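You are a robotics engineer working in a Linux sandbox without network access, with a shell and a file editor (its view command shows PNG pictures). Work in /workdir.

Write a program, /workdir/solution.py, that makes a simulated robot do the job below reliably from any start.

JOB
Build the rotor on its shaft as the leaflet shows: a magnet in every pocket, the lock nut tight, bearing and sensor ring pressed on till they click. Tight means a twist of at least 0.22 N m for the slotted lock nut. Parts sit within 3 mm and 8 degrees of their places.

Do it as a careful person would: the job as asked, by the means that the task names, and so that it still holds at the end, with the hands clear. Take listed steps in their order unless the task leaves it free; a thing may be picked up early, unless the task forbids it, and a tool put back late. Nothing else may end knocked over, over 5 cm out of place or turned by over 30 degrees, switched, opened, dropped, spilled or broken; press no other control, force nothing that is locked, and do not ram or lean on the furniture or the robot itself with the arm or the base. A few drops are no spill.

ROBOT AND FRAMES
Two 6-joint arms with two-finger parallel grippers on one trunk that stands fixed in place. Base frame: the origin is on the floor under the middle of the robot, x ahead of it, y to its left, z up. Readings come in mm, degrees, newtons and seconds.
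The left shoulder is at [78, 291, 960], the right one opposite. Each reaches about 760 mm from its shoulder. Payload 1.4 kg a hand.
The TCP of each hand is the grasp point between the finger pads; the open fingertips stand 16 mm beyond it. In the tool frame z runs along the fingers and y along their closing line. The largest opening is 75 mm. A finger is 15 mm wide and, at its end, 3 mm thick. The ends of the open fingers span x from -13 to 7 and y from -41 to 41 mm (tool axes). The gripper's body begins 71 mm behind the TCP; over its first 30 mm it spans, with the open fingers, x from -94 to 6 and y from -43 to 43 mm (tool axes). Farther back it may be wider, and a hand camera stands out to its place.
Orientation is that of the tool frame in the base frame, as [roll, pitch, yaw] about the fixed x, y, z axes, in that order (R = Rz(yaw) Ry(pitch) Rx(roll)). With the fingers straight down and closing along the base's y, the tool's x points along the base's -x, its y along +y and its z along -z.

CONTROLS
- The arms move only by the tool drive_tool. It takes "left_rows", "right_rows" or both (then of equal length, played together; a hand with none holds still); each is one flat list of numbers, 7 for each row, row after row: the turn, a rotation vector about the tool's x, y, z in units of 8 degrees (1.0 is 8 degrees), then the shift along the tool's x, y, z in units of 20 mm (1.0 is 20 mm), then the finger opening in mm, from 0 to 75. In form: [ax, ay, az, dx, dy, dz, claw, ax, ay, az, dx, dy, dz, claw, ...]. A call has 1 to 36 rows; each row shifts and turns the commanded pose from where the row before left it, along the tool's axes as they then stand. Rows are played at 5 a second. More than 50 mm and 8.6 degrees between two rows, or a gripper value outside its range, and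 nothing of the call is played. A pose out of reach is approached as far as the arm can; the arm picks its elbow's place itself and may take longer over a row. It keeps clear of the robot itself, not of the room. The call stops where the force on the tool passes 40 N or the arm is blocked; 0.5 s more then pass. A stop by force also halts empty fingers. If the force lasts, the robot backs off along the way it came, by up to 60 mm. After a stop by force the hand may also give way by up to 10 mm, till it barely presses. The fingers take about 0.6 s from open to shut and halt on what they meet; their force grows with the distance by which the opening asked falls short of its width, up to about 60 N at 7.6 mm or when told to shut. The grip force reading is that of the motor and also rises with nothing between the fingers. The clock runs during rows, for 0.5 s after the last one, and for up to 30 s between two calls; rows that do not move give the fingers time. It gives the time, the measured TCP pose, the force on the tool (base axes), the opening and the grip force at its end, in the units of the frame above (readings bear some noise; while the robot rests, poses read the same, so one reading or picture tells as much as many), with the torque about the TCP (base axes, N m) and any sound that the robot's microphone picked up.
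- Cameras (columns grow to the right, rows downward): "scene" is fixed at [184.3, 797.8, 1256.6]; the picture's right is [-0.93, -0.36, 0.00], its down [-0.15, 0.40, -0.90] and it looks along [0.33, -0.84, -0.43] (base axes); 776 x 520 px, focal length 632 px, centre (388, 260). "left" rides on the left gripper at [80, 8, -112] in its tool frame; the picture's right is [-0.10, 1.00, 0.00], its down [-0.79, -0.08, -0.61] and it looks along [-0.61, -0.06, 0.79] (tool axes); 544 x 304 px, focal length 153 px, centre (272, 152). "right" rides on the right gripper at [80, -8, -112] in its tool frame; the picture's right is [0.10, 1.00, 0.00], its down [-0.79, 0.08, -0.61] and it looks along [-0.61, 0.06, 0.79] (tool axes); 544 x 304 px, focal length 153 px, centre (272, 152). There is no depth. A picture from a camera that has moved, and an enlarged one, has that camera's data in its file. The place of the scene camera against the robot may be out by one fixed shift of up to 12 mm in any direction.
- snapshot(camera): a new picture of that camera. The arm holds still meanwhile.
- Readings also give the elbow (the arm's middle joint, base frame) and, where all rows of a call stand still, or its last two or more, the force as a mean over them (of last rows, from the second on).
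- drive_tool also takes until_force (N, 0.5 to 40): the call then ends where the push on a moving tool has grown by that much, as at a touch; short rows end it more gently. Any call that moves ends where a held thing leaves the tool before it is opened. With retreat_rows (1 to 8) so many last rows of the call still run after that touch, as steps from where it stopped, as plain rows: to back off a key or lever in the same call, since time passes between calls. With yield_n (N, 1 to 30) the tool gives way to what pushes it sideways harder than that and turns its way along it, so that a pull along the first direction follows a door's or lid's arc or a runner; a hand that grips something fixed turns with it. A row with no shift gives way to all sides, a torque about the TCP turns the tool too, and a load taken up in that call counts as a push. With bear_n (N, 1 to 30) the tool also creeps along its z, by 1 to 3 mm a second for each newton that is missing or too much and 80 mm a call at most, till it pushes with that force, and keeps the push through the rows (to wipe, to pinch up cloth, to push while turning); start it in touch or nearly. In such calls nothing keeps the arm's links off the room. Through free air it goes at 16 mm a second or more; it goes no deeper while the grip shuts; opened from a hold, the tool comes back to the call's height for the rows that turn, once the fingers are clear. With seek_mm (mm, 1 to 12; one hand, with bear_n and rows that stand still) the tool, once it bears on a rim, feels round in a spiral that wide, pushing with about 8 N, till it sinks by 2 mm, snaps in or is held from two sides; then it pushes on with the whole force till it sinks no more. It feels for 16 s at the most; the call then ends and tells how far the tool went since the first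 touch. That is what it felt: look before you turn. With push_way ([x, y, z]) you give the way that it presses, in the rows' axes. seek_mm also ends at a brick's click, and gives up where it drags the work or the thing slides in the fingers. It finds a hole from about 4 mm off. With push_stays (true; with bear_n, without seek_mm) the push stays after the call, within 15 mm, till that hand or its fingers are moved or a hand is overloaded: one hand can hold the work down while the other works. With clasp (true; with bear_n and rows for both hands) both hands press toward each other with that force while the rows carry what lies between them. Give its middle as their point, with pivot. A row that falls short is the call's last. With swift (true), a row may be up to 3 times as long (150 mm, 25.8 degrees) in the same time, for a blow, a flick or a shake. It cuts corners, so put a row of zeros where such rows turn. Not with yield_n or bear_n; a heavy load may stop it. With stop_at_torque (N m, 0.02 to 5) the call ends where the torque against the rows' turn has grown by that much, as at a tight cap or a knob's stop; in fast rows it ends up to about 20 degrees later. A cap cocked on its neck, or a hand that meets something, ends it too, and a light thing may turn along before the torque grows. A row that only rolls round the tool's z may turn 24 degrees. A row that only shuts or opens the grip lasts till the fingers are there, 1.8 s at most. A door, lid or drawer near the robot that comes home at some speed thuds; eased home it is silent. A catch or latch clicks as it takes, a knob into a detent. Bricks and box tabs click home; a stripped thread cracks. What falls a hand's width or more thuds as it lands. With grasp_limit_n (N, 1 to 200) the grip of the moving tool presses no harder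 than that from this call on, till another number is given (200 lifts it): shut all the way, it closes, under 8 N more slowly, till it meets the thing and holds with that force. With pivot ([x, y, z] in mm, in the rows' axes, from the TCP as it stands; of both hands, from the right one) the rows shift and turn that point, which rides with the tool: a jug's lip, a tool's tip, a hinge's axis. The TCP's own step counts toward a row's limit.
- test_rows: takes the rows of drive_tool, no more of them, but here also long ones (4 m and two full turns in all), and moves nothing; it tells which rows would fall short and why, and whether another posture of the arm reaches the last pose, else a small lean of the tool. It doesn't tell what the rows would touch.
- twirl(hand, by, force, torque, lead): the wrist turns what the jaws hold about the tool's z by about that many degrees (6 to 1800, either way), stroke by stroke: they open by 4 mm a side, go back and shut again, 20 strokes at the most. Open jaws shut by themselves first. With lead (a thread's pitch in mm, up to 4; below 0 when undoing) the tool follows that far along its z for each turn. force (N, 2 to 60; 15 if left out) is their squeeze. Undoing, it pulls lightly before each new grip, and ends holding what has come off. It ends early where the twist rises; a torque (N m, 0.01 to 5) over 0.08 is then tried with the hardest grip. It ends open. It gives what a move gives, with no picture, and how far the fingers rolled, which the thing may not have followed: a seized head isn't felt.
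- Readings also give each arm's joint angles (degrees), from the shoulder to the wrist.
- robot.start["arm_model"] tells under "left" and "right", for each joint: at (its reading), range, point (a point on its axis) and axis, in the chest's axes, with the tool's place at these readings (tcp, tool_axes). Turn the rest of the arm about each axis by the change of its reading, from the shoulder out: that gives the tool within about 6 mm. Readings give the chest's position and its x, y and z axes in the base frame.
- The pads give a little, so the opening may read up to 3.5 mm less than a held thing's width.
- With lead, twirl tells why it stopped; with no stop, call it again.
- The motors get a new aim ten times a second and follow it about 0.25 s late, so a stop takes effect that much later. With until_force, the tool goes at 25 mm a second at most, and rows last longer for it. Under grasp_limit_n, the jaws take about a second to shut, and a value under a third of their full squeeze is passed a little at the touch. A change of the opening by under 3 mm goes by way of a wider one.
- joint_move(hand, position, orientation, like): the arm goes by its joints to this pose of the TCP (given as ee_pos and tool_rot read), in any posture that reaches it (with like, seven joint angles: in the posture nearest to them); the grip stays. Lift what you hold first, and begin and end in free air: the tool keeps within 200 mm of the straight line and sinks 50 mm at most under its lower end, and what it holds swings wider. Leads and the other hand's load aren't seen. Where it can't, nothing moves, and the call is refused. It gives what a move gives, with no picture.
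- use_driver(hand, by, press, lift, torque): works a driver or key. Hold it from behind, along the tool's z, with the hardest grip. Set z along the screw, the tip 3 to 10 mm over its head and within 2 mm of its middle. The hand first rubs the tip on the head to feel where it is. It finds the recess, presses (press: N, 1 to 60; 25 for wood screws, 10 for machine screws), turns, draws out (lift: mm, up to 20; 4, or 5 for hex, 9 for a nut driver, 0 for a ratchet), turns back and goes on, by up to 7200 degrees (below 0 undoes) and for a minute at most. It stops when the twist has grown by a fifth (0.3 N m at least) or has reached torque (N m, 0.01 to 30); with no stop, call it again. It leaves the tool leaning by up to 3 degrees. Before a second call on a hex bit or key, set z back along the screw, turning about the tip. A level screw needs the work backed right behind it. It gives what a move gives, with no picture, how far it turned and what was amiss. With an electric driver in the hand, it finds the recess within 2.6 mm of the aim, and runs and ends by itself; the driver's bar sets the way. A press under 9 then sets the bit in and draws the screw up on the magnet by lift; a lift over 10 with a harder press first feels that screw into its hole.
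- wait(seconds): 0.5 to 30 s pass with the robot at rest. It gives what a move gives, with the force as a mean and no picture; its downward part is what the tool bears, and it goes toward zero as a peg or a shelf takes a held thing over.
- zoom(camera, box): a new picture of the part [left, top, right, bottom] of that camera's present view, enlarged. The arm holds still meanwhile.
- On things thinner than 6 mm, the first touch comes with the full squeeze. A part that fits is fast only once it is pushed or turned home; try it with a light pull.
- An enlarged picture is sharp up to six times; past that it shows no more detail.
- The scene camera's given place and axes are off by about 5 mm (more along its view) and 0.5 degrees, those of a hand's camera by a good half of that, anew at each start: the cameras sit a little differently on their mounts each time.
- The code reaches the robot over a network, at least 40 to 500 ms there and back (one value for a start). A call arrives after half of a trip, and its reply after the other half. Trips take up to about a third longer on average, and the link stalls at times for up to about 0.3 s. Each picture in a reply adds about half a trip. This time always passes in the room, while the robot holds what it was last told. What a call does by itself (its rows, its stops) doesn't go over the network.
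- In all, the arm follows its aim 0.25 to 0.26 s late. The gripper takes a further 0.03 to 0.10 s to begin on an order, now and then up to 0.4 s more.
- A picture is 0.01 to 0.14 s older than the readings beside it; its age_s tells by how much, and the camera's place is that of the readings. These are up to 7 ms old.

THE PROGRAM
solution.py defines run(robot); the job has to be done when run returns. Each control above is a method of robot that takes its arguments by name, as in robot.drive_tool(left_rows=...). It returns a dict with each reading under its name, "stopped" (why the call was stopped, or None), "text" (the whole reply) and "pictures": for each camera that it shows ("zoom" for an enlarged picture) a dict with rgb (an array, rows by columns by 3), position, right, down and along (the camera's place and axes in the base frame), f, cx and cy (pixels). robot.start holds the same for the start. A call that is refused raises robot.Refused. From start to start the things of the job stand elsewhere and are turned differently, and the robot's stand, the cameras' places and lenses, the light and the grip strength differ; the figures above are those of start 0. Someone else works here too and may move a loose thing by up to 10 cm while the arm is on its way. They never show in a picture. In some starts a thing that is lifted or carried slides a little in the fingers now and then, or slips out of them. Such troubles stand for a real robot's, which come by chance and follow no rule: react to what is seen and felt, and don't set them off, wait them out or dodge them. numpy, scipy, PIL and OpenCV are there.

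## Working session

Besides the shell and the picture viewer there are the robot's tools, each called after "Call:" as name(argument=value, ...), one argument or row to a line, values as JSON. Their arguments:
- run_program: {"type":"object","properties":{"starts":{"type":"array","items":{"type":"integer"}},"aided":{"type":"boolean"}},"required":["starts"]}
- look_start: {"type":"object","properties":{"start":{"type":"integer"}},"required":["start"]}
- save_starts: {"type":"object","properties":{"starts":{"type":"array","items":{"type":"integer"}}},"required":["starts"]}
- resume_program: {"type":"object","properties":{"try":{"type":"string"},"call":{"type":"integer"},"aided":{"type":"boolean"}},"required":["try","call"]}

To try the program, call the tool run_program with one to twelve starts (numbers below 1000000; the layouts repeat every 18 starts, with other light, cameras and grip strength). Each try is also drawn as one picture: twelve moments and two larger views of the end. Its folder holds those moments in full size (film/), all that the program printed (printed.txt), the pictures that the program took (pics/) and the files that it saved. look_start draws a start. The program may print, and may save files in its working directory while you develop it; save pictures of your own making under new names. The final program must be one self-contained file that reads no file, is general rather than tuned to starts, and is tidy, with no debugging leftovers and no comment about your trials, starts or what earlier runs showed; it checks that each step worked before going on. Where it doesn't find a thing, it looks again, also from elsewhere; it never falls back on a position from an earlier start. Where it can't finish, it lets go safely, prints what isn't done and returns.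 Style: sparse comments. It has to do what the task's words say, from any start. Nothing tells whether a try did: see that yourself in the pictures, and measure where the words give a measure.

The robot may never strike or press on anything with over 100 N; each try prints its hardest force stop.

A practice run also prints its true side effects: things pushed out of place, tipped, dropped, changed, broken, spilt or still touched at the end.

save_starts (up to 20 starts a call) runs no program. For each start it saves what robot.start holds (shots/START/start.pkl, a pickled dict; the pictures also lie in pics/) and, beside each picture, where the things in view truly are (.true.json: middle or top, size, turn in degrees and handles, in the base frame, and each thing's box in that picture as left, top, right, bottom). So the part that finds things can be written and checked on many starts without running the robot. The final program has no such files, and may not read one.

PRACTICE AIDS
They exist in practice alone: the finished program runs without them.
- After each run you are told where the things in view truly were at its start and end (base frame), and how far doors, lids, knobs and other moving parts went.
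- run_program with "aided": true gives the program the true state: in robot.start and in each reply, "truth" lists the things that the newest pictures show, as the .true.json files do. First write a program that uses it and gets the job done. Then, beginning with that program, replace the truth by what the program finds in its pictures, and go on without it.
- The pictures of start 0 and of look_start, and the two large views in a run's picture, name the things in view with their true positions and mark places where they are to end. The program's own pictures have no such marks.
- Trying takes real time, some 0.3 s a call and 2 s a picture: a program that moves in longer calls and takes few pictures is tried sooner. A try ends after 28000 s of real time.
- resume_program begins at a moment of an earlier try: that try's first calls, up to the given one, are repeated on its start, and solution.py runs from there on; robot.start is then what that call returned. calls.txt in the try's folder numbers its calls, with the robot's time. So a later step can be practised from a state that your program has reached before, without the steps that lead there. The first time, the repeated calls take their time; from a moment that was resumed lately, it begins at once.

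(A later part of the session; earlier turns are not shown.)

```bash
cd /workdir; cat src/e_arm.py; cat src/g_pick.py
```

```text
# ---------------------------------------------------------------- one arm

PLAY = np.array([0.18, 0.0, 0.0, 0.06, 0.16, 0.18])
FRICTION_LAG = np.array([0.35, 1.25, 1.1, 0.9, 0.8, 0.85])
STIFFNESS = np.array([1.4, 1.4, 1.4, 0.175, 0.175, 0.175])  # N m per degree
USUAL_SAG = np.array([0.0, 0.0, 0.2, 0.4, 0.35, 0.0])  # degrees per N m
PARK = np.array([0.0, -12.0, 100.0, 75.0, 0.0, 0.0])
FINGERS_DOWN = np.array([0.0, 10.0, 85.0, 85.0, 0.0, 0.0])
# An arm's errors: joint offsets, joint sag, a twist of the tool, a shift of the base.
ERROR_SPREAD = np.r_[0.5, 1, 1, 3, 3, 4, [0.15] * 6, [0.7] * 3, [0.25] * 3, [30] * 3]


def jacobian(side, q, point):
    """Shift (mm) and turn (degrees) of a point on the tool, in base axes, for one degree of each joint."""
    shoulder, elbow, knuckle, wrist, M = links(side, q)
    swing = rot_z(q[0])
    axes = np.array([UP, swing[:, 1], swing[:, 1], swing[:, 1],
                     swing @ rot_y(q[1] + q[2] + q[3] - 180)[:, 0], -M[:3, 2]])
    pivots = np.array([SHOULDER[side], shoulder, elbow, knuckle, wrist, wrist])
    return np.vstack([np.radians(np.cross(axes, apply(M, point) - pivots)).T, axes.T])


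def yielding(side, q, force, point=(0, 0, 0)):
    """How far the joints give way to a force on the tool."""
    return np.degrees(jacobian(side, q, point)[:3].T @ force) / 1000 / STIFFNESS


def own_weight(side, q):
    """Rough joint torques (N m) from the arm's own weight."""
    shoulder, elbow, knuckle, wrist, M = links(side, q)
    out, across = rot_z(q[0])[:, 0], rot_z(q[0])[:, 1]
    hand = apply(M, [-40, 0, -100])
    masses = [((shoulder + elbow) / 2, 1.0), ((elbow + knuckle) / 2, 1.0), ((knuckle + wrist) / 2, 0.5), (hand, 0.8)]
    pitch = [sum(m * (c - p) @ out for c, m in masses[i:]) for i, p in enumerate((shoulder, elbow, knuckle))]
    roll = -0.8 * ((hand - wrist) @ across) * math.cos(math.radians(q[1] + q[2] + q[3] - 180))
    return np.array([0, *pitch, roll, 0]) * 9.81e-3


class Arm:
    """Tracks what was commanded, where the links truly are, and how friction makes them trail."""

    def __init__(self, robot, side):
        self.robot, self.side = robot, side
        self.errors = np.zeros(len(ERROR_SPREAD))
        self.mount = MOUNT[side]
        self.lag = {1: FRICTION_LAG.copy(), -1: FRICTION_LAG.copy()}
        self.play, self.way = np.zeros(6), np.ones(6)
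        self.opening, self.weight = 75.0, 0.0
        self.held, self.grip = None, None
        self.clicked = False
        self.q, self.other = None, None
        self.read(robot.start)
        self.aim = self.q.copy()

    def read(self, reply):
        R = Rotation.from_euler("xyz", reply[self.side + "_tool_rot"], degrees=True).as_matrix()
        q = inverse(self.side, frame(reply[self.side + "_ee_pos"], R))
        if q is not None:
            if self.q is not None:
                self.play = np.clip(self.play + q - self.q, -PLAY, PLAY)
            self.q = q
        self.width = reply[self.side + "_gripper_width"]
        self.angles = [float(a) for a in reply[self.side + "_joint angles"]]
        self.torque = reply[self.side + "_ft_torque"][2]
        self.clicked |= any(word in str(reply.get("heard")) for word in ("snap", "click"))
        return reply

    @property
    def joints(self):
        return self.q - self.play

    def bend(self, q, errors):
        return errors[:6] + (USUAL_SAG + errors[6:12]) * own_weight(self.side, q)

    def pose_at(self, q, errors=None):
        errors = self.errors if errors is None else errors
        return frame(errors[18:]) @ forward(self.side, q + self.bend(q, errors)) @ twist(errors[12:18])

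    @property
    def pose(self):
        return self.pose_at(self.joints)

    @property
    def facing(self):
        return headed(self.grip)

    def solve(self, M):
        true = inverse(self.side, frame(-self.errors[18:]) @ M @ inv(twist(self.errors[12:18])))
        if true is None:
            return None
        return true - self.bend(true - self.bend(true, self.errors), self.errors)

    def lifted(self, q, z):
        """These joint angles with the shoulder raised till the tool is at least so high."""
        p = self.pose_at(q)[:3, 3] - SHOULDER[self.side]
        return q - [0, max(0.0, math.degrees((z - SHOULDER[self.side][2] - p[2]) / norm(p))), 0, 0, 0, 0]

    def hinges(self):
        return np.array(links(self.side, self.joints + self.bend(self.joints, self.errors))[:4]) + self.errors[18:]

    def blockers(self):
        """The hand and the links, as they hide things from another camera."""
        shapes = [(HandShape(self.width, 4), self.pose)]
        for a, b in itertools.pairwise(self.hinges()):
            R = Rotation.align_vectors([b - a], [UP])[0].as_matrix()
            shapes.append((Cylinder(48, -35, norm(b - a) + 35), frame(a, R)))
        return shapes

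    def sag(self, q):
        return yielding(self.side, q, -UP * self.weight)

    def rows(self, a, b):
        step = untwist(inv(forward(self.side, a)) @ forward(self.side, b))
        if norm(step[:3]) < 49 and norm(step[3:]) < 8.5:
            return [[*(step[3:] / 8), *(step[:3] / 20)]]
        return self.rows(a, (a + b) / 2) + self.rows((a + b) / 2, b)

    def send(self, aims, openings=None, **options):
        """Commands these joint angles, one row each."""
        openings = [self.opening] * len(aims) if openings is None else openings
        aims = [self.aim, *np.clip(aims, Q_MIN - [0, 0, 2, 0, 0, 0], Q_MAX)]
        rows = [[*row, opening] for a, b, opening in zip(aims, aims[1:], openings) for row in self.rows(a, b)]
        for i in range(0, len(rows), 36):
            flat = [float(x) for row in rows[i:i + 36] for x in row]
            reply = self.read(self.robot.drive_tool(**{self.side + "_rows": flat}, **options))
            self.aim, self.opening = aims[-1], flat[-1]
            stopped = reply["stopped"] or "out of reach" in reply["text"]
            if stopped:
                self.other.read(reply)
                for arm in (self, self.other):
                    arm.aim = arm.q - arm.sag(arm.q)
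            if self.held and (self.width < 0.8 or "left the tool" in reply["text"]):
                part = self.unload()
                part.lose()
                raise Trouble(f"a {part.kind} slipped out of the {self.side} hand")
            if stopped:
                if self.weight > 1:
                    self.renew(self.rest())
                raise Stopped(f"the {self.side} arm was stopped")

    def unload(self):
        part, part.pose = self.held, self.pose @ self.grip
        self.held, self.weight = None, 0.0
        return part

    def drag(self, q):
        """The shoulder's friction grows with its load."""
        return np.array([1, 0.24 + 0.12 * (1 + self.weight / 12) * abs(own_weight(self.side, q)[1]), 1, 1, 1, 1])

    def rest(self):
        """The command under which friction holds the arm where it is, with no push."""
        return self.q + (self.lag[1] - self.lag[-1]) / 2 * self.drag(self.q) - self.sag(self.q)

    def lead(self, path, moving=True):
        """Commands that make the links follow a path of joint angles in spite of friction and play."""
        aims, last = [], self.joints
        slack = self.aim - self.q + self.sag(self.q)
        way, stirred = self.way.copy(), np.zeros(6, bool)
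        for q in path:
            go = (abs(q - last) > 0.02) & moving
            way, last, stirred = np.where(go, np.sign(q - last), way), np.where(go, q, last), stirred | go
            lag = np.where(way > 0, self.lag[1], self.lag[-1]) * self.drag(q)
            lag = np.where(abs(q - self.joints) < 0.5, np.maximum(lag, way * slack), lag)
            aims.append(np.where(stirred, q + way * (PLAY + lag) - self.sag(q), self.rest()))
        self.way = way
        return aims

    def follow(self, path, speed=40.0, moving=True, learn=True, ease=0.8, opening=None):
        """Moves through these joint angles, easing in and out; speed is in mm per row. A new opening is taken halfway."""
        path = np.vstack([self.joints, path])
        poses = [forward(self.side, q) for q in path]
        steps = [untwist(inv(a) @ b) for a, b in itertools.pairwise(poses)]
        marks = np.cumsum([0] + [max(norm(s[:3]) / speed, norm(s[3:]) / 7.5, 1e-6) for s in steps])
        n = math.ceil((1 + ease / 2) * marks[-1]) + 1
        t = np.arange(1, n + 1) / n
        t = ((1 - ease) * t + ease * t * t * (3 - 2 * t)) * marks[-1]
        before = self.q
        aims = self.lead(np.array([np.interp(t, marks, column) for column in path.T]).T, moving)
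        openings = None if opening is None else [self.opening] * (n // 2 - 1) + [float(opening)] * (n - n // 2 + 3)
        self.send(aims + aims[-1:] * 2, openings)
        if learn:
            trail = (self.aim - self.q + self.sag(self.q)) * self.way / self.drag(self.q)
            for j in np.flatnonzero((self.q - before) * self.way > 0.25):
                lag = self.lag[self.way[j]]
                lag[j] += 0.3 * np.clip(trail[j] - lag[j], -0.5, 0.5)

    def line(self, goal):
        """Joint angles along the straight way from here to this pose."""
        start = self.pose
        step = untwist(inv(start) @ goal)
        n = max(1, math.ceil(norm(step[:3]) / 6), math.ceil(norm(step[3:]) / 4))
        path = [self.solve(between(start, goal, k / n)) for k in range(1, n + 1)]
        if min(map(margin, path)) < 0:
            raise Trouble("a pose is out of reach")
        return path

    def move(self, goal, speed=15.0, learn=True):
        self.follow(self.line(goal), speed, learn=learn)

    def rise(self, by):
        """Goes straight up, or as nearly so as the arm can."""
        goal = raised(self.pose, by)
        try:
            path = self.line(goal)
        except Trouble:
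            path = [self.joints - np.eye(6)[1] * self.drift(np.zeros(3))[1] * by]
        try:
            self.follow(path, 15)
        except Stopped:
            if (goal - self.pose)[2, 3] > by / 2:
                raise

    def step_for(self, point, shift, turn=0.0, moving=(1, 3, 4, 5)):
        """The change of the joints that shifts a point on the tool; the elbow and the swing are left alone."""
        if norm(shift[:2]) > 16 or abs(shift[2]) > 22:
            raise Trouble(f"the {self.side} hand is far off its aim")
        J = jacobian(self.side, self.joints, point)
        weight = np.array([1, 1, 1 if 1 in moving else 0.1, 0.03, 0.03, 0.5])
        step = np.zeros(6)
        step[list(moving)] = np.linalg.lstsq(J[:, moving] * weight[:, None], np.r_[shift, 0, 0, turn] * weight, None)[0]
        return step

    def drift(self, point):
        """How a point on the tool moves as the shoulder alone lowers it by 1 mm."""
        way = np.cross(rot_z(self.q[0])[:, 1], apply(self.pose, point) - self.hinges()[0])
        return way / -way[2], math.degrees(1 / -way[2])

    def lower(self, point, by):
        shoulder = np.eye(6)[1]
        self.follow([self.joints + shoulder * self.drift(point)[1] * by], 3, shoulder > 0, learn=False)

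    def trim(self, point, miss, turn=0.0):
        """A small correction of a point on the tool: by the wrist, and by the shoulder for the height."""
        step = self.step_for(point, miss, turn, (1, 3, 4, 5) if abs(miss[2]) > 1 else (3, 4, 5))
        self.follow([self.joints + step], moving=abs(step) > [0, 0, 0, 0.025, 0.035, 0.15], learn=False)

    def press(self, point, force):
        """Bears straight down on a point with this force, then eases off."""
        push = yielding(self.side, self.q, -UP * force, point)
        with contextlib.suppress(Stopped):
            self.send([self.rest() + push * k for k in np.linspace(0.1, 1.2, 12).clip(max=1)])
        self.ease()

    def ease(self):
        self.send(np.linspace(self.aim, self.rest(), 5)[1:])

    def jump(self, q):
        """An absolute command. Rows add up with small errors; after this the command is known again."""
        M = forward(self.side, q)
        angles = Rotation.from_matrix(M[:3, :3]).as_euler("xyz", degrees=True)
        self.read(self.robot.joint_move(hand=self.side, position=M[:3, 3].tolist(), orientation=angles.tolist(), like=self.angles))
        self.aim = np.array(q, float)

    def renew(self, aim):
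        with contextlib.suppress(self.robot.Refused):
            self.jump(aim)

    def settle(self):
        self.read(self.robot.wait(seconds=0.8))

    def fingers(self, opening, limit=None):
        options = {} if limit is None else {"grasp_limit_n": limit}
        self.send([self.aim] * 3, [float(opening)] * 3, **options)


# ---------------------------------------------------------------- picking up and setting down

# height, setback and aside place the fingertips' corner, from the middle of the part's foot
Grip = collections.namedtuple("Grip", "width opening height setback squeeze weight aside", defaults=[0.0])
Way = collections.namedtuple("Way", "cost arm lean grip heading")
Plan = collections.namedtuple("Plan", "cost pick put stage")

GRIPS = {"disc": Grip(58.0, 75, 1.8, 2.0, 40, 1.5), "stack": Grip(58.0, 75, 14.0, 2.0, 60, 3.6),
         "nut": Grip(30.0, 44, 3.2, 3.0, 60, 0.4), "bearing": Grip(32.0, 46, 2.5, 3.0, 60, 0.4),
         "ring": Grip(34.0, 48, 2.5, 3.0, 60, 0.1), "magnet": Grip(16.6, 27, 14.5, 1.2, 60, 0.1)}
FACE_GRIP = Grip(4.6, 16, 14.5, 4.0, 60, 0.1)
GRIP_ANGLES = {"disc": (10, 360), "stack": (10, 360), "magnet": (90, 180)}  # step and period
LEANS = range(5, 56, 5)
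HOVER = 50.0
RELAY_COST = 14.0
AWKWARD = 8.0
BORES = {"disc": 9.1, "stack": 9.1, "nut": 8.2, "bearing": 6.0, "ring": 4.5}
FINGER_CORNER = np.array([FINGER_EDGE, 0, FINGER_TIP])
SHUT_TIPS = np.vstack([np.linspace(a, b, 30) for s in (-1, 1) for a, b in itertools.combinations(FINGERS[s][0].corners, 2)])


def hand_on(grip, lean):
    """The tool's pose on an upright part whose x is along the hand's heading."""
    R = leaning(0, lean)
    return frame([-grip.setback, grip.aside, grip.height] - R @ FINGER_CORNER, R)


def facing(pose, way):
    return upright(*pose[:3, 3], way.heading)


def hand_at(pose, way):
    return facing(pose, way) @ hand_on(way.grip, way.lean)


def hooked(R, bore):
    """How deep the shut fingertips can sink into a bore, and the tool's pose then, from the bore's mouth."""
    P = SHUT_TIPS @ R.T
    for depth in (5, 4, 3, 2, 1):
        level = P[:, 2].min() + depth
        sunk = P[P[:, 2] < level, :2]
        middle = (sunk.min(0) + sunk.max(0)) / 2
        if norm(sunk - middle, axis=1).max() < 0.85 * bore:
            break
    return depth, frame(-np.r_[middle, level], R)


def cheapest(ways):
    return min((way.cost for way in ways.values()), default=math.inf)


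def squared(grip):
    """A magnet's pose in the hand once the pads have pressed its sides square to them."""
    k = np.argmax(abs(grip[1, :3]))
    R = rot(np.degrees(np.cross(grip[:3, k], [0, np.sign(grip[1, k]), 0]))) @ grip[:3, :3]
    return frame(apply(grip, MAGNET_MIDDLE) * [1, 0, 1], R) @ frame(-MAGNET_MIDDLE)


def charged(ways, extra):
< truncated lines 325-358 >
...ives the part's pose, the fingers' opening and the least room, if not the usual ones.
        """
        step, period = GRIP_ANGLES.get(kind, (10, 10))
        best, known = {}, {} if known is None else known
        for angle, lean in itertools.product(range(0, 360, step), LEANS):
            grip = FACE_GRIP if kind == "magnet" and angle % 180 else GRIPS[kind]
            heading = yaw_of(pose) + angle
            name = grip, round(heading) % 360, lean
            if name not in known:
                at = upright(*pose[:3, 3], heading)
                at, width, least = stance(at, grip) if stance else (at, grip.opening, 1.0)
                M = at @ hand_on(grip, lean)
                costs = np.array([self.strain(arm, M, heading, rise) for arm in self.arms.values()])
                if costs.min() < math.inf:
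                    crowding = self.crowding(M, width, cloud, least)
                    if crowding == math.inf and not stance:
                        grip = grip._replace(opening=grip.width + 6)
                        crowding = 6 + self.crowding(M, grip.opening, cloud, 0.5)
                    costs += crowding + (max(0, lean - 30) / 14) ** 2
                known[name] = grip, costs
            grip, costs = known[name]
            for arm, cost in zip(self.arms.values(), costs):
                key = arm, lean, angle % period
                if cost < (best[key].cost if key in best else math.inf):
                    best[key] = Way(cost, arm, lean, grip, heading)
        return best

    def ways_out(self, part):
        return charged(self.ways(part.kind, part.pose, self.obstacles(part)), lambda way: repeats(way, part.tried))

    def free_spots(self, part):
        """Clear places well inside the table's edge, some within reach of both arms."""
        strays = cv2.erode((self.strays("scene") < 0).astype(np.uint8), np.ones((3, 3), np.uint8)) > 0
        spots = lattice(range(300, 600, 15), range(-450, 451, 15))
        spots = spots[self.off_table(spots) < -60]
        room = cKDTree(np.vstack([self.obstacles(part)[:, :2], GRID[strays & (self.off_table(GRID) < -15)]])).query(spots)[0]
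        wanted = 35 + GRIPS[part.kind].opening / 2
        anchors = [(400, y) for y in (0, 110, -110, 280, -280)]
        return [spots[np.argmin(norm(spots - a, axis=1) + 20 * (wanted - room).clip(0))] for a in anchors]

    def plan(self, part, ways_in):
        """How to hold the part for its goal: at once, or after setting it down elsewhere."""
        ways_out = self.ways_out(part)
        best = paired(ways_out, ways_in)
        if best and best.cost < RELAY_COST + 2 * cheapest(ways_in):
            return best
        cloud = self.obstacles(part)
        for spot in self.free_spots(part):
            known = {}
            for yaw in range(0, GRIP_ANGLES.get(part.kind, (10, 10))[1], 10):
                stage = upright(*spot, TABLE, yaw)
                ways = self.ways(part.kind, stage, cloud, known=known)
                first, second = paired(ways_out, ways, 1), paired(ways, ways_in)
                cost = first.cost + second.cost + RELAY_COST if first and second else math.inf
                if cost < (best.cost if best else math.inf):
                    best = Plan(cost, first.pick, first.put, stage)
        if best is None:
            raise Trouble(f"a {part.kind} lies where no hand can take it")
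        return best

    def sight_tray(self, view, tray, span):
        """A groove in the tray's sides looks like its rim; inside the true rim the top is evenly light."""
        sigma, blockers = [span, span, 3, 0.7, 0.7, span / 2], self.blockers(tray)

        def merit(fit):
            P = apply(fit.pose, TRAY_BORDER)
            uv = view.project(P)
            light = view.sample(view.rgb, uv).mean(1)[view.inside(uv) & ~view.blocked(P, view.blockers + blockers)]
            return fit.score + (np.mean(light > 0.88 * np.median(light)) if len(light) else 0)

        first = locate(view, SLOTTED_TRAY, tray.pose, sigma, span, turns(12, 4) if span > 8 else None, blockers)
        fit = max((refine([view], SLOTTED_TRAY, first.pose @ frame(d), tray.pose, sigma, blockers, (7, 5, 3, 2, 2))
                   for d in lattice((-5, 0, 5), (-5, 0, 5), [0])), key=merit)
        return fit.pose if fit.score > 0.65 and fit.count > 50 else None

    def move_tray(self, tray, pose):
        tray.pose = pose
        for magnet in self.parts:
            if magnet.tray is tray:
                magnet.pose = pose @ magnet.slot

    def sight(self, arm, part, span=14.0):
        """Measures a resting part from this hand; a magnet on a tray is measured by its tray."""
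        if part.tray:
            pose = self.sight_tray(self.look(arm.side, padded(part.tray.outer_points(), span)), part.tray, span)
            if pose is not None:
                self.move_tray(part.tray, pose)
            return pose is not None
        view = self.look(arm.side, padded(part.outer_points(), span + 4), 5)
        variants = turns(part.shape.symmetry, 6) if span > 8 and part.kind != "magnet" else None
        sigma = spread(part.pose, span, 0.7 if part.kind == "magnet" else 1.5, 0.5, 4)
        fit = locate(view, part.shape, part.pose, sigma, span, variants, self.blockers(part), 6)
        if fit.score < LEAST_SCORE.get(part.kind, 0.62) - 0.07 or fit.count < 40:
            return False
        part.pose = fit.pose if part.askew else levelled(fit.pose, fit.pose[2, 3])
        return True

    def confirm(self, arm, part, span=14.0):
        if not self.sight(arm, part, span):
            (part.tray or part).lose()
            raise Trouble(f"a {part.kind} is not where it was")

    def hooks(self, part, cloud):
        """The best ways to sink shut fingertips into a part's bore, as cost, arm, heading and the tool's pose."""
        mouth, options = apply(part.pose, UP * part.shape.height), []
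        for aside, lean, roll in itertools.product(range(-60, 61, 15), range(20, 61, 5), range(-60, 61, 30)):
            depth, M = hooked(leaning(0, lean) @ rot_z(roll), BORES[part.kind])
            for arm in self.arms.values():
                heading = bearing_from(arm.side, mouth) + aside
                hook = upright(*mouth, heading) @ M
                cost = self.strain(arm, hook, heading, HOVER)
                if cost < math.inf:
                    cost += self.crowding(hook, 0, cloud, 1) + (5 - depth) ** 2 + abs(roll) / 30 + lean / 30
                    options.append((cost, arm, heading, hook))
        return sorted(options, key=lambda o: o[0])[:12]

    def plan_drag(self, part):
        """The best short drag along the table: the cost of taking the part after it, the arm, its pose and the shift."""
        cloud = self.obstacles(part)
        hooks, tree = self.hooks(part, cloud), cKDTree(cloud[:, :2])
        options = [(math.inf, math.inf, None, None, None)]
        for reach, angle in itertools.product((25, 50), range(0, 360, 30)):
            shifts = np.outer(np.linspace(0, reach, 5), rot_z(angle)[:, 0])
            room = tree.query(part.spot + shifts[:, :2])[0] - part.shape.radius
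            if room[1:].min() < min(room[0], 3) or self.off_table(part.spot + shifts[-1, :2]) > -45:
                continue
            cost, arm, hook = min(((cost + sum(self.strain(arm, frame(d) @ hook, heading, 35) +
                                               self.crowding(frame(d) @ hook, 0, cloud, 1) for d in shifts[2::2]), arm, hook)
                                   for cost, arm, heading, hook in hooks), key=lambda o: o[0], default=(math.inf, None, None))
            if cost < math.inf:
                after = max(cheapest(self.ways(part.kind, frame(d) @ part.pose, cloud)) for d in shifts[3:])
                options.append((after + cost / 3 + reach / 50, after, arm, hook, shifts[-1]))
        return min(options, key=lambda o: o[0])[1:]

    def drag_clear(self, part):
        """Draws a part that is hard to take to a better place, with the shut fingertips in its bore."""
        if part.kind not in BORES or part.pose[2, 3] > TABLE + 6 or cheapest(self.ways_out(part)) < AWKWARD:
            return
        cost, arm, hook, shift = self.plan_drag(part)
        note("DRAG", part.kind, cost, arm and (arm.side, shift, arm.solve(hook)))
        if cost >= cheapest(self.ways_out(part)) - 3:
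            return
        planned = part.pose[:3, 3]
        self.travel(arm, arm.solve(raised(hook, HOVER)), 0)
        self.confirm(arm, part)
        if norm((part.pose[:3, 3] - planned)[:2]) < 12:
            arm.move(raised(frame(part.pose[:3, 3] - planned) @ hook, 14))
            self.confirm(arm, part, 6)
            hook = frame(part.pose[:3, 3] - planned) @ hook
            self.steer(arm, raised(hook, 8), FINGER_CORNER, 1.0)
            arm.move(raised(hook, -1), 4)
            arm.move(frame(shift - UP) @ hook, 6)
            part.pose = frame(shift) @ part.pose
            arm.rise(35)
            self.confirm(arm, part)

    def approach(self, part, way):
        """Brings the open hand over the part and measures it; gives the way as it now lies, or None if it has moved."""
        arm, planned = way.arm, part.pose
        self.travel(arm, arm.solve(raised(hand_at(planned, way), HOVER)), way.grip.opening)
        part.tried.append(way)
        self.confirm(arm, part)
        part.tried.pop()
        turn = yaw_of(part.pose @ inv(planned)) if part.kind in GRIP_ANGLES and not part.askew else 0
        if abs(turn) < 6 and norm((part.pose - planned)[:2, 3]) < 10:
            return way._replace(heading=way.heading + turn)

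    def fetch(self, part, ways_in):
        """Gets a part into a hand so that it suits one of the ways to put it in; gives that way."""
        for _ in range(6):
            self.drag_clear(part)
            plan = self.plan(part, ways_in)
            note("PLAN", part.kind, plan.cost, plan.pick.arm.side, plan.pick[2], plan.pick.grip.width, plan.pick.heading,
                 plan.put.heading, plan.stage is not None and plan.stage[:2, 3])
            way = self.approach(part, plan.pick)
            if way:
                self.grab(part, way)
                if plan.stage is None:
                    return plan.put
                self.set_down(way.arm, facing(plan.stage, plan.put))
        raise Trouble(f"a {part.kind} could not be picked up")

    def steer(self, arm, goal, point, within):
        """Brings the tool to the goal, judged at a point in the tool's axes, mostly with the wrist alone."""
        for _ in range(4):
            miss = apply(goal, point) - apply(arm.pose, point)
            turn = rotvec(goal[:3, :3] @ arm.pose[:3, :3].T)
            if norm(miss[:2]) < within and abs(miss[2]) < max(within, 0.8) and norm(turn) < 2:
                return
            if norm(miss[:2]) > 4 or abs(miss[2]) > 4 or norm(turn) > 2:
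                arm.move(goal, 8)
            else:
                arm.trim(point, miss, turn[2])

    def headroom(self, p):
        """How far a thing at this place has to rise to be clear of its support and of the shaft."""
        near = self.fixture and norm(p[:2] - self.fixture.spot) < 45
        return max(35.0, TABLE + SHAFT_TOP + 14 - p[2] if near else 0.0)

    def grab(self, part, way):
        """From above the part, closes the fingers on it and lifts it."""
        arm, grip = way.arm, way.grip
        above = part.outer_points()[:, 2].max() - part.pose[2, 3] - grip.height + 5
        part.tried.append(way)
        arm.move(raised(hand_at(part.pose, way), above))
        if not part.tray:
            (self.sight if part.kind == "magnet" else self.confirm)(arm, part, 6)
        goal = hand_at(part.pose, way)
        if grip.opening < grip.width + 10:
            self.steer(arm, raised(goal, above), FINGER_CORNER, 0.8)
        arm.move(raised(goal, 1.5), 8)
        self.steer(arm, goal, FINGER_CORNER, 1.2)
        if (arm.pose - goal)[2, 3] > 4:
            arm.rise(30)
            part.lose()
            raise Trouble(f"the fingers are held up over a {part.kind}")
        arm.fingers(0, grip.squeeze)
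        note("width", arm.width)
        if not max(0.8, grip.width - (3 if part.kind == "magnet" else 5)) < arm.width < grip.width + 1.5:
            part.lose()
            raise Trouble(f"the fingers missed a {part.kind}")
        if part.tray and way.lean <= 35:
            self.sight(arm, part, 5)
        arm.held, arm.grip, arm.weight = part, inv(arm.pose) @ part.pose, grip.weight
        part.tray, part.tried, part.finds = None, [], []
        if part.kind == "magnet":
            arm.grip = squared(arm.grip)
        else:
            arm.grip[1, 3] = 0
        arm.rise(self.headroom(part.pose[:3, 3]))
        self.check_hold(arm, span=6)

    def check_hold(self, arm, view=None, span=2.5):
        """Measures how the held part sits in the fingers."""
        part = arm.held
        part.pose = arm.pose @ arm.grip
        view = view or self.look(arm.side, padded(part.outer_points(), 10), 5)
        if part.kind == "magnet":
            return part.askew or self.check_slide(arm, view)
        across = 0.1 if part.kind == "bearing" else 1.0  # its gleaming rims tell little of its distance
        sigma = [across, across, span, 1.5, 1.5, 0.1 if part.kind == "disc" else 1.5] if not part.askew else [2, 2, span, 6, 6, 2]
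        fit = locate(view, part.shape, part.pose, sigma, span, None, self.blockers(part))
        if fit.score < 0.5:
            return False
        part.pose, arm.grip = fit.pose, inv(arm.pose) @ fit.pose
        return True

    def check_slide(self, arm, view):
        """A magnet's mirror faces tell little more than how far it has slid along its length."""
        magnet = arm.held
        slides = [frame((0, 0, dz)) for dz in (0, -2, -4, -6, -8, 2)]
        fit = locate(view, magnet.shape, magnet.pose, [0.3, 0.3, 1.5, 0.3, 0.3, 0.3], 1, slides, self.blockers(magnet), 6)
        slide = (inv(magnet.pose) @ fit.pose)[2, 3]
        if fit.score > 0.5 and abs(slide) > 1.5:
            arm.grip = arm.grip @ frame((0, 0, slide))
        return fit.score > 0.5

    def set_down(self, arm, place, base=None):
        """Rests the held part at this place, whose x is the hand's heading: on its foot, or on another base."""
        def foot():
            return headed(arm.grip if base is None else arm.grip @ base)

        self.travel(arm, arm.solve(raised(place, 30) @ inv(foot())))
        self.check_hold(arm, span=6)
        arm.move(raised(place, 3) @ inv(foot()), 8)
        for _ in range(3):
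            height = (arm.pose @ foot())[2, 3] - TABLE
            if height > -0.3:
                arm.lower(foot()[:3, 3], height + 1.5)
        rest = levelled(arm.pose @ foot()) @ inv(foot()) @ arm.grip
        self.let_go(arm, arm.width + 14).pose = rest
        arm.rise(35)

    def let_go(self, arm, opening):
        part = arm.unload()
        arm.send([arm.rest()] * 5, [0.0] * 2 + [min(float(opening), 75.0)] * 3)
        return part
```

```bash
cd /workdir; cat dev/ed.py; cat src/f_job.py
```

```text
def sub(f,a,b,c=1):
    f='/workdir/'+f;s=open(f).read();assert a in s,(f,a);open(f,'w').write(s.replace(a,b,c))
def cut(f,a,b,new):
    f='/workdir/'+f;s=open(f).read();i=s.index(a);j=s.index(b,i) if b else len(s);open(f,'w').write(s[:i]+new+s[j:])
# ---------------------------------------------------------------- the bench

NEEDED = {"tray": 2, "stack": 2, "disc": 2, "bearing": 1, "ring": 1, "nut": 1}
LEAST_SCORE = {"ring": 0.5, "tray": 0.8, "magnet": 0.52}


class Part:
    def __init__(self, kind, pose):
        self.kind, self.pose = kind, pose
        self.shape = FIXTURE if kind == "fixture" else SHAPES[kind]
        self.built, self.lost = kind == "fixture", False
        self.tray, self.slot = None, None
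        self.empty = list(range(6)) if kind == "stack" else []
        self.tried, self.finds = [], []

    @property
    def middle(self):
        return apply(self.pose, UP * self.shape.height / 2)

    @property
    def spot(self):
        return self.middle[:2]

    @property
    def askew(self):
        return tilt_of(self.pose) > 5

    def turned_up(self, pose, up=UP):
        """Of the two poses that a part with like ends can be said to have, the one whose top is nearer to up."""
        return pose @ turned_over(self.shape.height) if self.kind != "stack" and pose[:3, 2] @ up < 0 else pose

    def lose(self):
        self.lost, self.tray = True, None

    def outer_points(self):
        return apply(self.pose, self.shape.cloud()[::7])


def levelled(M, z=TABLE):
    return upright(M[0, 3], M[1, 3], z, yaw_of(M))


def zoom_box(view, points, most=6.0):
    uv = view.project(points)
    low, high = uv.min(0), uv.max(0)
    half = view.size / 2 * np.clip(((high - low) / view.size).max(), 1 / most, 1)
    middle = np.clip((low + high) / 2, half, view.size - half)
    return [float(x) for x in (*(middle - half), *(middle + half))]


def padded(points, pad):
    return np.vstack([points + pad * d for d in np.vstack([np.eye(3), -np.eye(3)])])


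class Bench:
    """What stands where, and the two arms that work on it."""

    def __init__(self, robot):
        self.robot = robot
        self.arms = {side: Arm(robot, side) for side in SHOULDER}
        self.arms["left"].other, self.arms["right"].other = self.arms["right"], self.arms["left"]
        self.lens = {name: View(picture) for name, picture in robot.start["pictures"].items()}
        u, _, vt = np.linalg.svd(self.lens["scene"].camera[:3, :3])
        self.lens["scene"].camera[:3, :3] = u @ vt
        self.parts, self.fixture, self.leaflet, self.table = [], None, None, None

    def all(self, kind, built=False):
        return [p for p in self.parts if p.kind == kind and p.built == built]

    def standing(self):
        held = [arm.held for arm in self.arms.values()]
        return [p for p in self.parts if p not in held and not p.lost]

    def off_table(self, spots):
        return (spots @ self.table[:, :2].T + self.table[:, 2]).max(-1)

    # ---- looking

    def look(self, camera, points=None, most=6.0):
        """A picture from this camera, enlarged on the given points."""
        lens, arm = self.lens[camera], self.arms.get(camera)
        if arm:
            lens.camera = arm.pose @ arm.mount
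        if points is None:
            picture = self.robot.snapshot(camera=camera)["pictures"][camera]
        else:
            picture = self.robot.zoom(camera=camera, box=zoom_box(lens, points, most))["pictures"]["zoom"]
        view = View(picture, lens.camera.copy())
        if arm:
            view.blockers.append((HandShape(arm.width), arm.pose))
        for other in self.arms.values():
            if other is not arm:
                view.blockers += other.blockers()
        if self.leaflet is not None:
            view.blockers.append((Leaflet(), self.leaflet))
        return view

    def blockers(self, *but):
        return [(p.shape, p.pose) for p in self.parts if p not in but and not p.lost]

    def identify(self, camera, kind, spot):
        """Takes a close look at a place, and gives the pose if a thing of this kind lies there."""
        part = Part(kind, upright(*spot, TABLE))
        view = self.look(camera, padded(part.outer_points(), 25), 4)
        sigma = [25, 25, 3 if self.leaflet is not None else 10, 1, 1, 10]
        fit = locate(view, part.shape, part.pose, sigma, 16, turns(part.shape.symmetry, 6), self.blockers(), 6)
        whole = len(part.shape.edges(apply(inv(fit.pose), view.camera[:3, 3])))
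        if fit.score < LEAST_SCORE.get(kind, 0.62) or fit.count < (0.85 if kind == "tray" else 0.6) * whole:
            return None
        if kind == "nut" and locate(view, SHAPES["bearing"], fit.pose, sigma, 4).score > fit.score:
            return None
        others = [p for p in self.standing() if p.kind != "magnet"]
        return None if any(norm(p.spot - fit.pose[:2, 3]) < p.shape.radius + 8 for p in others) else fit.pose

    def search(self, camera, kind, view):
        """The poses of things of this kind that the camera shows and that are not known yet."""
        for spot in candidates(view, tint_map(view), kind):
            if view.blocked(np.array([[*spot, TABLE + LOOKS[kind][3]]]), view.blockers + self.blockers()).any():
                continue
            if any(norm(p.spot - spot) < 25 for p in self.standing()):
                continue
            pose = self.identify(camera, kind, spot)
            if pose is not None:
                yield pose

    def strays(self, camera):
        """As bareness, with the known things left out."""
        view = self.look(camera)
        view.blockers += self.blockers()
        return bareness(view)

    def missing(self):
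        return [kind for kind, n in NEEDED.items() if sum(p.kind == kind for p in self.parts) < n]

    def viewpoints(self):
        """Moves the arms from one lookout to the next, giving the camera that has a new view."""
        yield "scene"
        for x, y, z, yaw in ((330, 200, 1010, -25), (330, 380, 1010, 20), (480, 200, 960, 0), (430, 60, 990, -10),
                             (470, 380, 940, -45)):
            for side, sign in (("left", 1), ("right", -1)):
                arm = self.arms[side]
                q = arm.solve(frame((x, y * sign, z), leaning(yaw * sign, 0 if x < 400 else 15)))
                if margin(q) > 2 and not arm.held:
                    self.travel(arm, q, 0)
                    yield side
            yield "scene"

    def survey(self):
        for arm in self.arms.values():
            arm.jump(self.park_joints(arm))
            arm.settle()
        for camera in self.viewpoints():
            pose = next(self.search(camera, "fixture", self.look(camera)), None)
            if pose is not None:
                break
        else:
            raise Trouble("the fixture was not found")
        self.fixture = Part("fixture", pose)
        self.parts = [self.fixture]
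        views = self.calibrate()
        views.append(self.look("scene"))
        self.leaflet, _ = find_leaflet([(view, tint_map(view)) for view in views])
        self.table = find_table(views)
        note("TABLE", GRID[self.off_table(GRID) < 0].min(0), GRID[self.off_table(GRID) < 0].max(0))
        for camera in self.viewpoints():
            view = self.look(camera)
            for kind in self.missing():
                for pose in self.search(camera, kind, view):
                    self.parts.append(Part(kind, levelled(pose)))
                    if kind not in self.missing():
                        break
            if not self.missing():
                break
        else:
            raise Trouble("not found: " + ", ".join(self.missing()))
        for tray in self.all("tray"):
            for slot in TRAY_SLOTS:
                magnet = Part("magnet", tray.pose @ slot)
                magnet.tray, magnet.slot = tray, slot
                self.parts.append(magnet)

    # ---- calibration

    def calibrate_mount(self, arm):
        """Finds the camera's place on the hand from the sight of the open fingers."""
        hand = HandShape(arm.width)
        view = self.look(arm.side, padded(apply(arm.pose, [(0, -50, 16), (0, 50, 16), (0, 0, -35)]), 8), 3)
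        view.blockers = []
        fit = locate(view, hand, arm.pose, [5, 5, 5, 0.4, 0.4, 0.4], 12)
        if fit.score > 0.7:
            arm.mount = inv(fit.pose) @ view.camera
        return fit.score > 0.7

    def lookouts(self, arm):
        centre = self.fixture.pose[:3, 3]
        out = bearing_from(arm.side, centre)
        for turn, lean, z, near in ((0, 0, 990, 230), (50, 15, 950, 90), (75, 25, 960, 70), (0, 40, 935, 70),
                                    (-70, 25, 960, 70), (-35, 10, 945, 110), (15, 5, 900, 180)):
            for back in range(near, 300, 15):
                p = centre - rot_z(out + turn / 2)[:, 0] * back
                q = arm.solve(frame((p[0], p[1], z), leaning(out + turn, lean)))
                if margin(q) > 3:
                    yield q
                    break

    def calibrate(self):
        """Fits each arm's joint errors, and the fixture's pose, to views of the fixture."""
        sightings, close_views, wide_views = [], [], []
        first = self.fixture.pose[:3, 3].copy()
        self.fixture.pose = levelled(self.fixture.pose)
        tilts = [twist([0, 0, 0, a, b, 0]) for a in (-4, -2, 0, 2, 4) for b in (-4, -2, 0, 2, 4)]
        for arm in self.arms.values():
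            arm.fingers(75)
            calibrated = False
            for k, q in enumerate(list(self.lookouts(arm))):
                self.travel(arm, q)
                calibrated = calibrated or self.calibrate_mount(arm)
                if k == 0:
                    wide_views.append((arm, arm.joints, self.look(arm.side)))
                pad = 50 if k < 2 else 20
                view = self.look(arm.side, padded(self.fixture.outer_points(), pad), 3)
                fit = locate(view, FIXTURE, self.fixture.pose, [20, 20, 20, 4, 4, 10], pad + 10, turns(90, 6))
                fit = locate(view, FIXTURE, fit.pose, [20, 20, 20, 4, 4, 10], 8, tilts, keep=4)
                if fit.score > 0.65 and calibrated:
                    sightings.append((arm, arm.joints, inv(arm.pose) @ fit.pose))
                    close_views.append((view, fit.pose))
                    self.adjust(sightings, first[:2])
            if sum(s[0] is arm for s in sightings) < 3:
                raise Trouble(f"the {arm.side} camera gets no clear view of the fixture")
        self.fixture.pose = self.fixture.pose @ upright(0, 0, 0, self.key_turn(close_views))
        self.park(arm)
        view = self.look("scene", padded(self.fixture.outer_points(), 30), 4)
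        fit = locate(view, FIXTURE, self.fixture.pose, [12, 12, 12, 0.5, 0.5, 0.5], 25)
        if fit.score > 0.65 and fit.count > 150:
            self.lens["scene"].camera[:3, 3] += (self.fixture.pose - fit.pose)[:3, 3]
        for arm, q, view in wide_views:
            view.camera = arm.pose_at(q) @ arm.mount
        return [view for _, _, view in wide_views]

    def adjust(self, sightings, rough_spot):
        arms = list(self.arms.values())

        def misfit(x):
            errors = dict(zip(arms, x[3:].reshape(2, -1)))
            rows = [(x[:2] - rough_spot) / 15] + [e / ERROR_SPREAD for e in errors.values()]
            rows += [(arm.pose_at(FINGERS_DOWN, e) - forward(arm.side, FINGERS_DOWN))[:3, 3] / 3 for arm, e in errors.items()]
            for arm, q, seen in sightings:
                d = untwist(inv(upright(x[0], x[1], TABLE, x[2])) @ arm.pose_at(q, errors[arm]) @ seen)
                d = np.r_[d[:5], wrap(d[5], 90)] / [0.6, 0.6, 0.5, 0.15, 0.15, 0.2]
                rows.append(d / (1 + d * d / 9) ** 0.25)
            return np.concatenate(rows)

        start = np.r_[self.fixture.spot, yaw_of(self.fixture.pose), arms[0].errors, arms[1].errors]
        x = least_squares(misfit, start, x_scale="jac", max_nfev=10).x
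        self.fixture.pose = upright(x[0], x[1], TABLE, x[2])
        arms[0].errors, arms[1].errors = x[3:].reshape(2, -1)
        note("CAL", x[:3], arms[0].errors[[0, 1, 2, 3, 4, 5, 18, 19, 20]], arms[1].errors[[0, 1, 2, 3, 4, 5, 18, 19, 20]])

    def key_turn(self, close_views):
        """Which of the four gaps between the bolts the shaft's black key faces."""
        darkness = {turn: [0.4] for turn in (0, 90, 180, 270)}
        key = np.array([(10.2, 0, z) for z in range(60, 106, 5)])
        for view, seen in close_views:
            base = apply(seen, circle(33, 14)[:, :3])
            light = np.median(view.sample(view.rgb, view.project(base)))
            for turn, marks in darkness.items():
                M = seen @ upright(0, 0, 0, turn - 90 * round(wrap(yaw_of(seen) - yaw_of(self.fixture.pose)) / 90))
                P = apply(M, key)
                P = P[~view.blocked(P, view.blockers + [(Cylinder(8.7, 38, 116), M)], 0.6)]
                if len(P) > 3:
                    marks.append(np.mean(view.sample(view.rgb, view.project(P)).mean(1) < 0.4 * light))
        return max(darkness, key=lambda turn: np.mean(darkness[turn]))

    # ---- getting about

    def obstacles(self, *but):
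        clouds = [apply(p.pose, p.shape.cloud()) for p in self.standing() if p not in but]
        if self.leaflet is not None:
            rim = [LEAFLET_SLOPE * t + [0, s * LEAFLET_HALF, 0] for s in (-1, 1) for t in range(0, 306, 8)]
            clouds.append(apply(self.leaflet, rim))
        return np.vstack(clouds) if clouds else np.zeros((0, 3))

    def floor(self, spot):
        """The height of whatever is uppermost at this spot."""
        cloud = self.obstacles()
        return cloud[norm(cloud[:, :2] - spot, axis=1) < 4.5, 2].max(initial=TABLE)

    def clearance(self, M, width, cloud, load=None):
        """Room between the hand at this pose and the things; the hand's body counts as 5 mm larger."""
        hand = HandShape(width)
        P = apply(inv(M), cloud)
        P = P[(abs(P - [0, 0, -85]) < [130, 90, 145]).all(1)]
        room = [25.0, room_to_stand(M)]
        if len(P):
            room += [hull.distance(P - shift).min() for hull, shift in hand.pieces]
            room += [hull.distance(P).min() - 5 for hull, _ in hand.body]
        corners = apply(M, hand.corners())
        room.append(corners[-32:, 2].min() - TABLE - 2)
        if load is not None:
            carried = apply(M, load)
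            corners = np.vstack([corners, carried])
            if len(P):
                room.append(norm(P[:, None] - load[None], axis=2).min() - 5)
        if self.leaflet is not None:
            room.append(Leaflet.face.distance(apply(inv(self.leaflet), corners)).min() - 3)
        return min(room)

    def park_joints(self, arm):
        return PARK + [35 if arm.side == "left" else -35, 0, 0, 0, 0, 0]

    def parked(self, arm):
        return abs(arm.joints - self.park_joints(arm)).max() < 6

    def park(self, arm):
        if not self.parked(arm):
            self.follow_route(arm, self.park_joints(arm))

    def travel(self, arm, goal, opening=None):
        """Takes the arm through free air to these joint angles, with the other one out of the way."""
        if margin(goal) < -2:
            raise Trouble("a pose is out of reach")
        for other in self.arms.values():
            if other is not arm:
                self.park(other)
        self.follow_route(arm, goal, opening)

    def route(self, arm, goal, opening):
        """The lowest path of joint angles that keeps clear of things, or else the one that comes nearest to it."""
        def drawn_in(q):
            return np.r_[q[0], PARK[1:4], q[4:]]

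        start, lifted, cloud = arm.joints, arm.lifted, self.obstacles()
        load = apply(arm.grip, arm.held.shape.cloud()[::23]) if arm.held else None
        widths = arm.width, arm.width if opening is None else opening

        def room(q, share):
            M = arm.pose_at(q)
            rooms = [self.clearance(M, width, cloud, load) for width in {widths[int(share > k)] for k in (0.25, 0.75)}]
            return min(*rooms, M[2, 3] - TABLE - 35)

        heights = (830, 900), (830, 930), (860, 860), (860, 950), (905, 905), (950, 950), (1010, 1010)
        routes = [[goal]] + [[lifted(start, a), lifted(goal, b), goal] for a, b in heights if arm.held or a == b]
        routes += [[lifted(start, z), drawn_in(start), drawn_in(goal), lifted(goal, z), goal] for z in (950, 0)]
        ends, best = (room(start, 0), room(goal, 1)), None
        for route in routes:
            path = [q for a, b in itertools.pairwise([start] + route)
                    for q in np.linspace(a, b, int(abs((b - a) * [1, 1, 0.7, 0.5, 0.4, 0.3]).max() / 1.5) + 2)[1:]]
            places = np.array([forward(arm.side, q)[:3, 3] for q in [start] + path])
            gone = np.cumsum(norm(np.diff(places, axis=0), axis=1))
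            wanted = np.minimum(20, np.minimum(ends[0] + 0.15 * gone, ends[1] + 0.15 * (gone[-1] - gone))) - 2
            spare = min(room(q, share) - w for q, share, w in zip(path, gone / (gone[-1] + 1e-6), wanted))
            if best is None or spare > best[0]:
                best = spare, path
            if spare >= 0:
                break
        return best[1]

    def follow_route(self, arm, goal, opening=None):
        try:
            arm.follow(self.route(arm, goal, opening), opening=opening)
        except Stopped:
            arm.jump(arm.lifted(arm.q, 960))
            arm.settle()
            raise
        if not arm.held:
            arm.renew(arm.aim)
```

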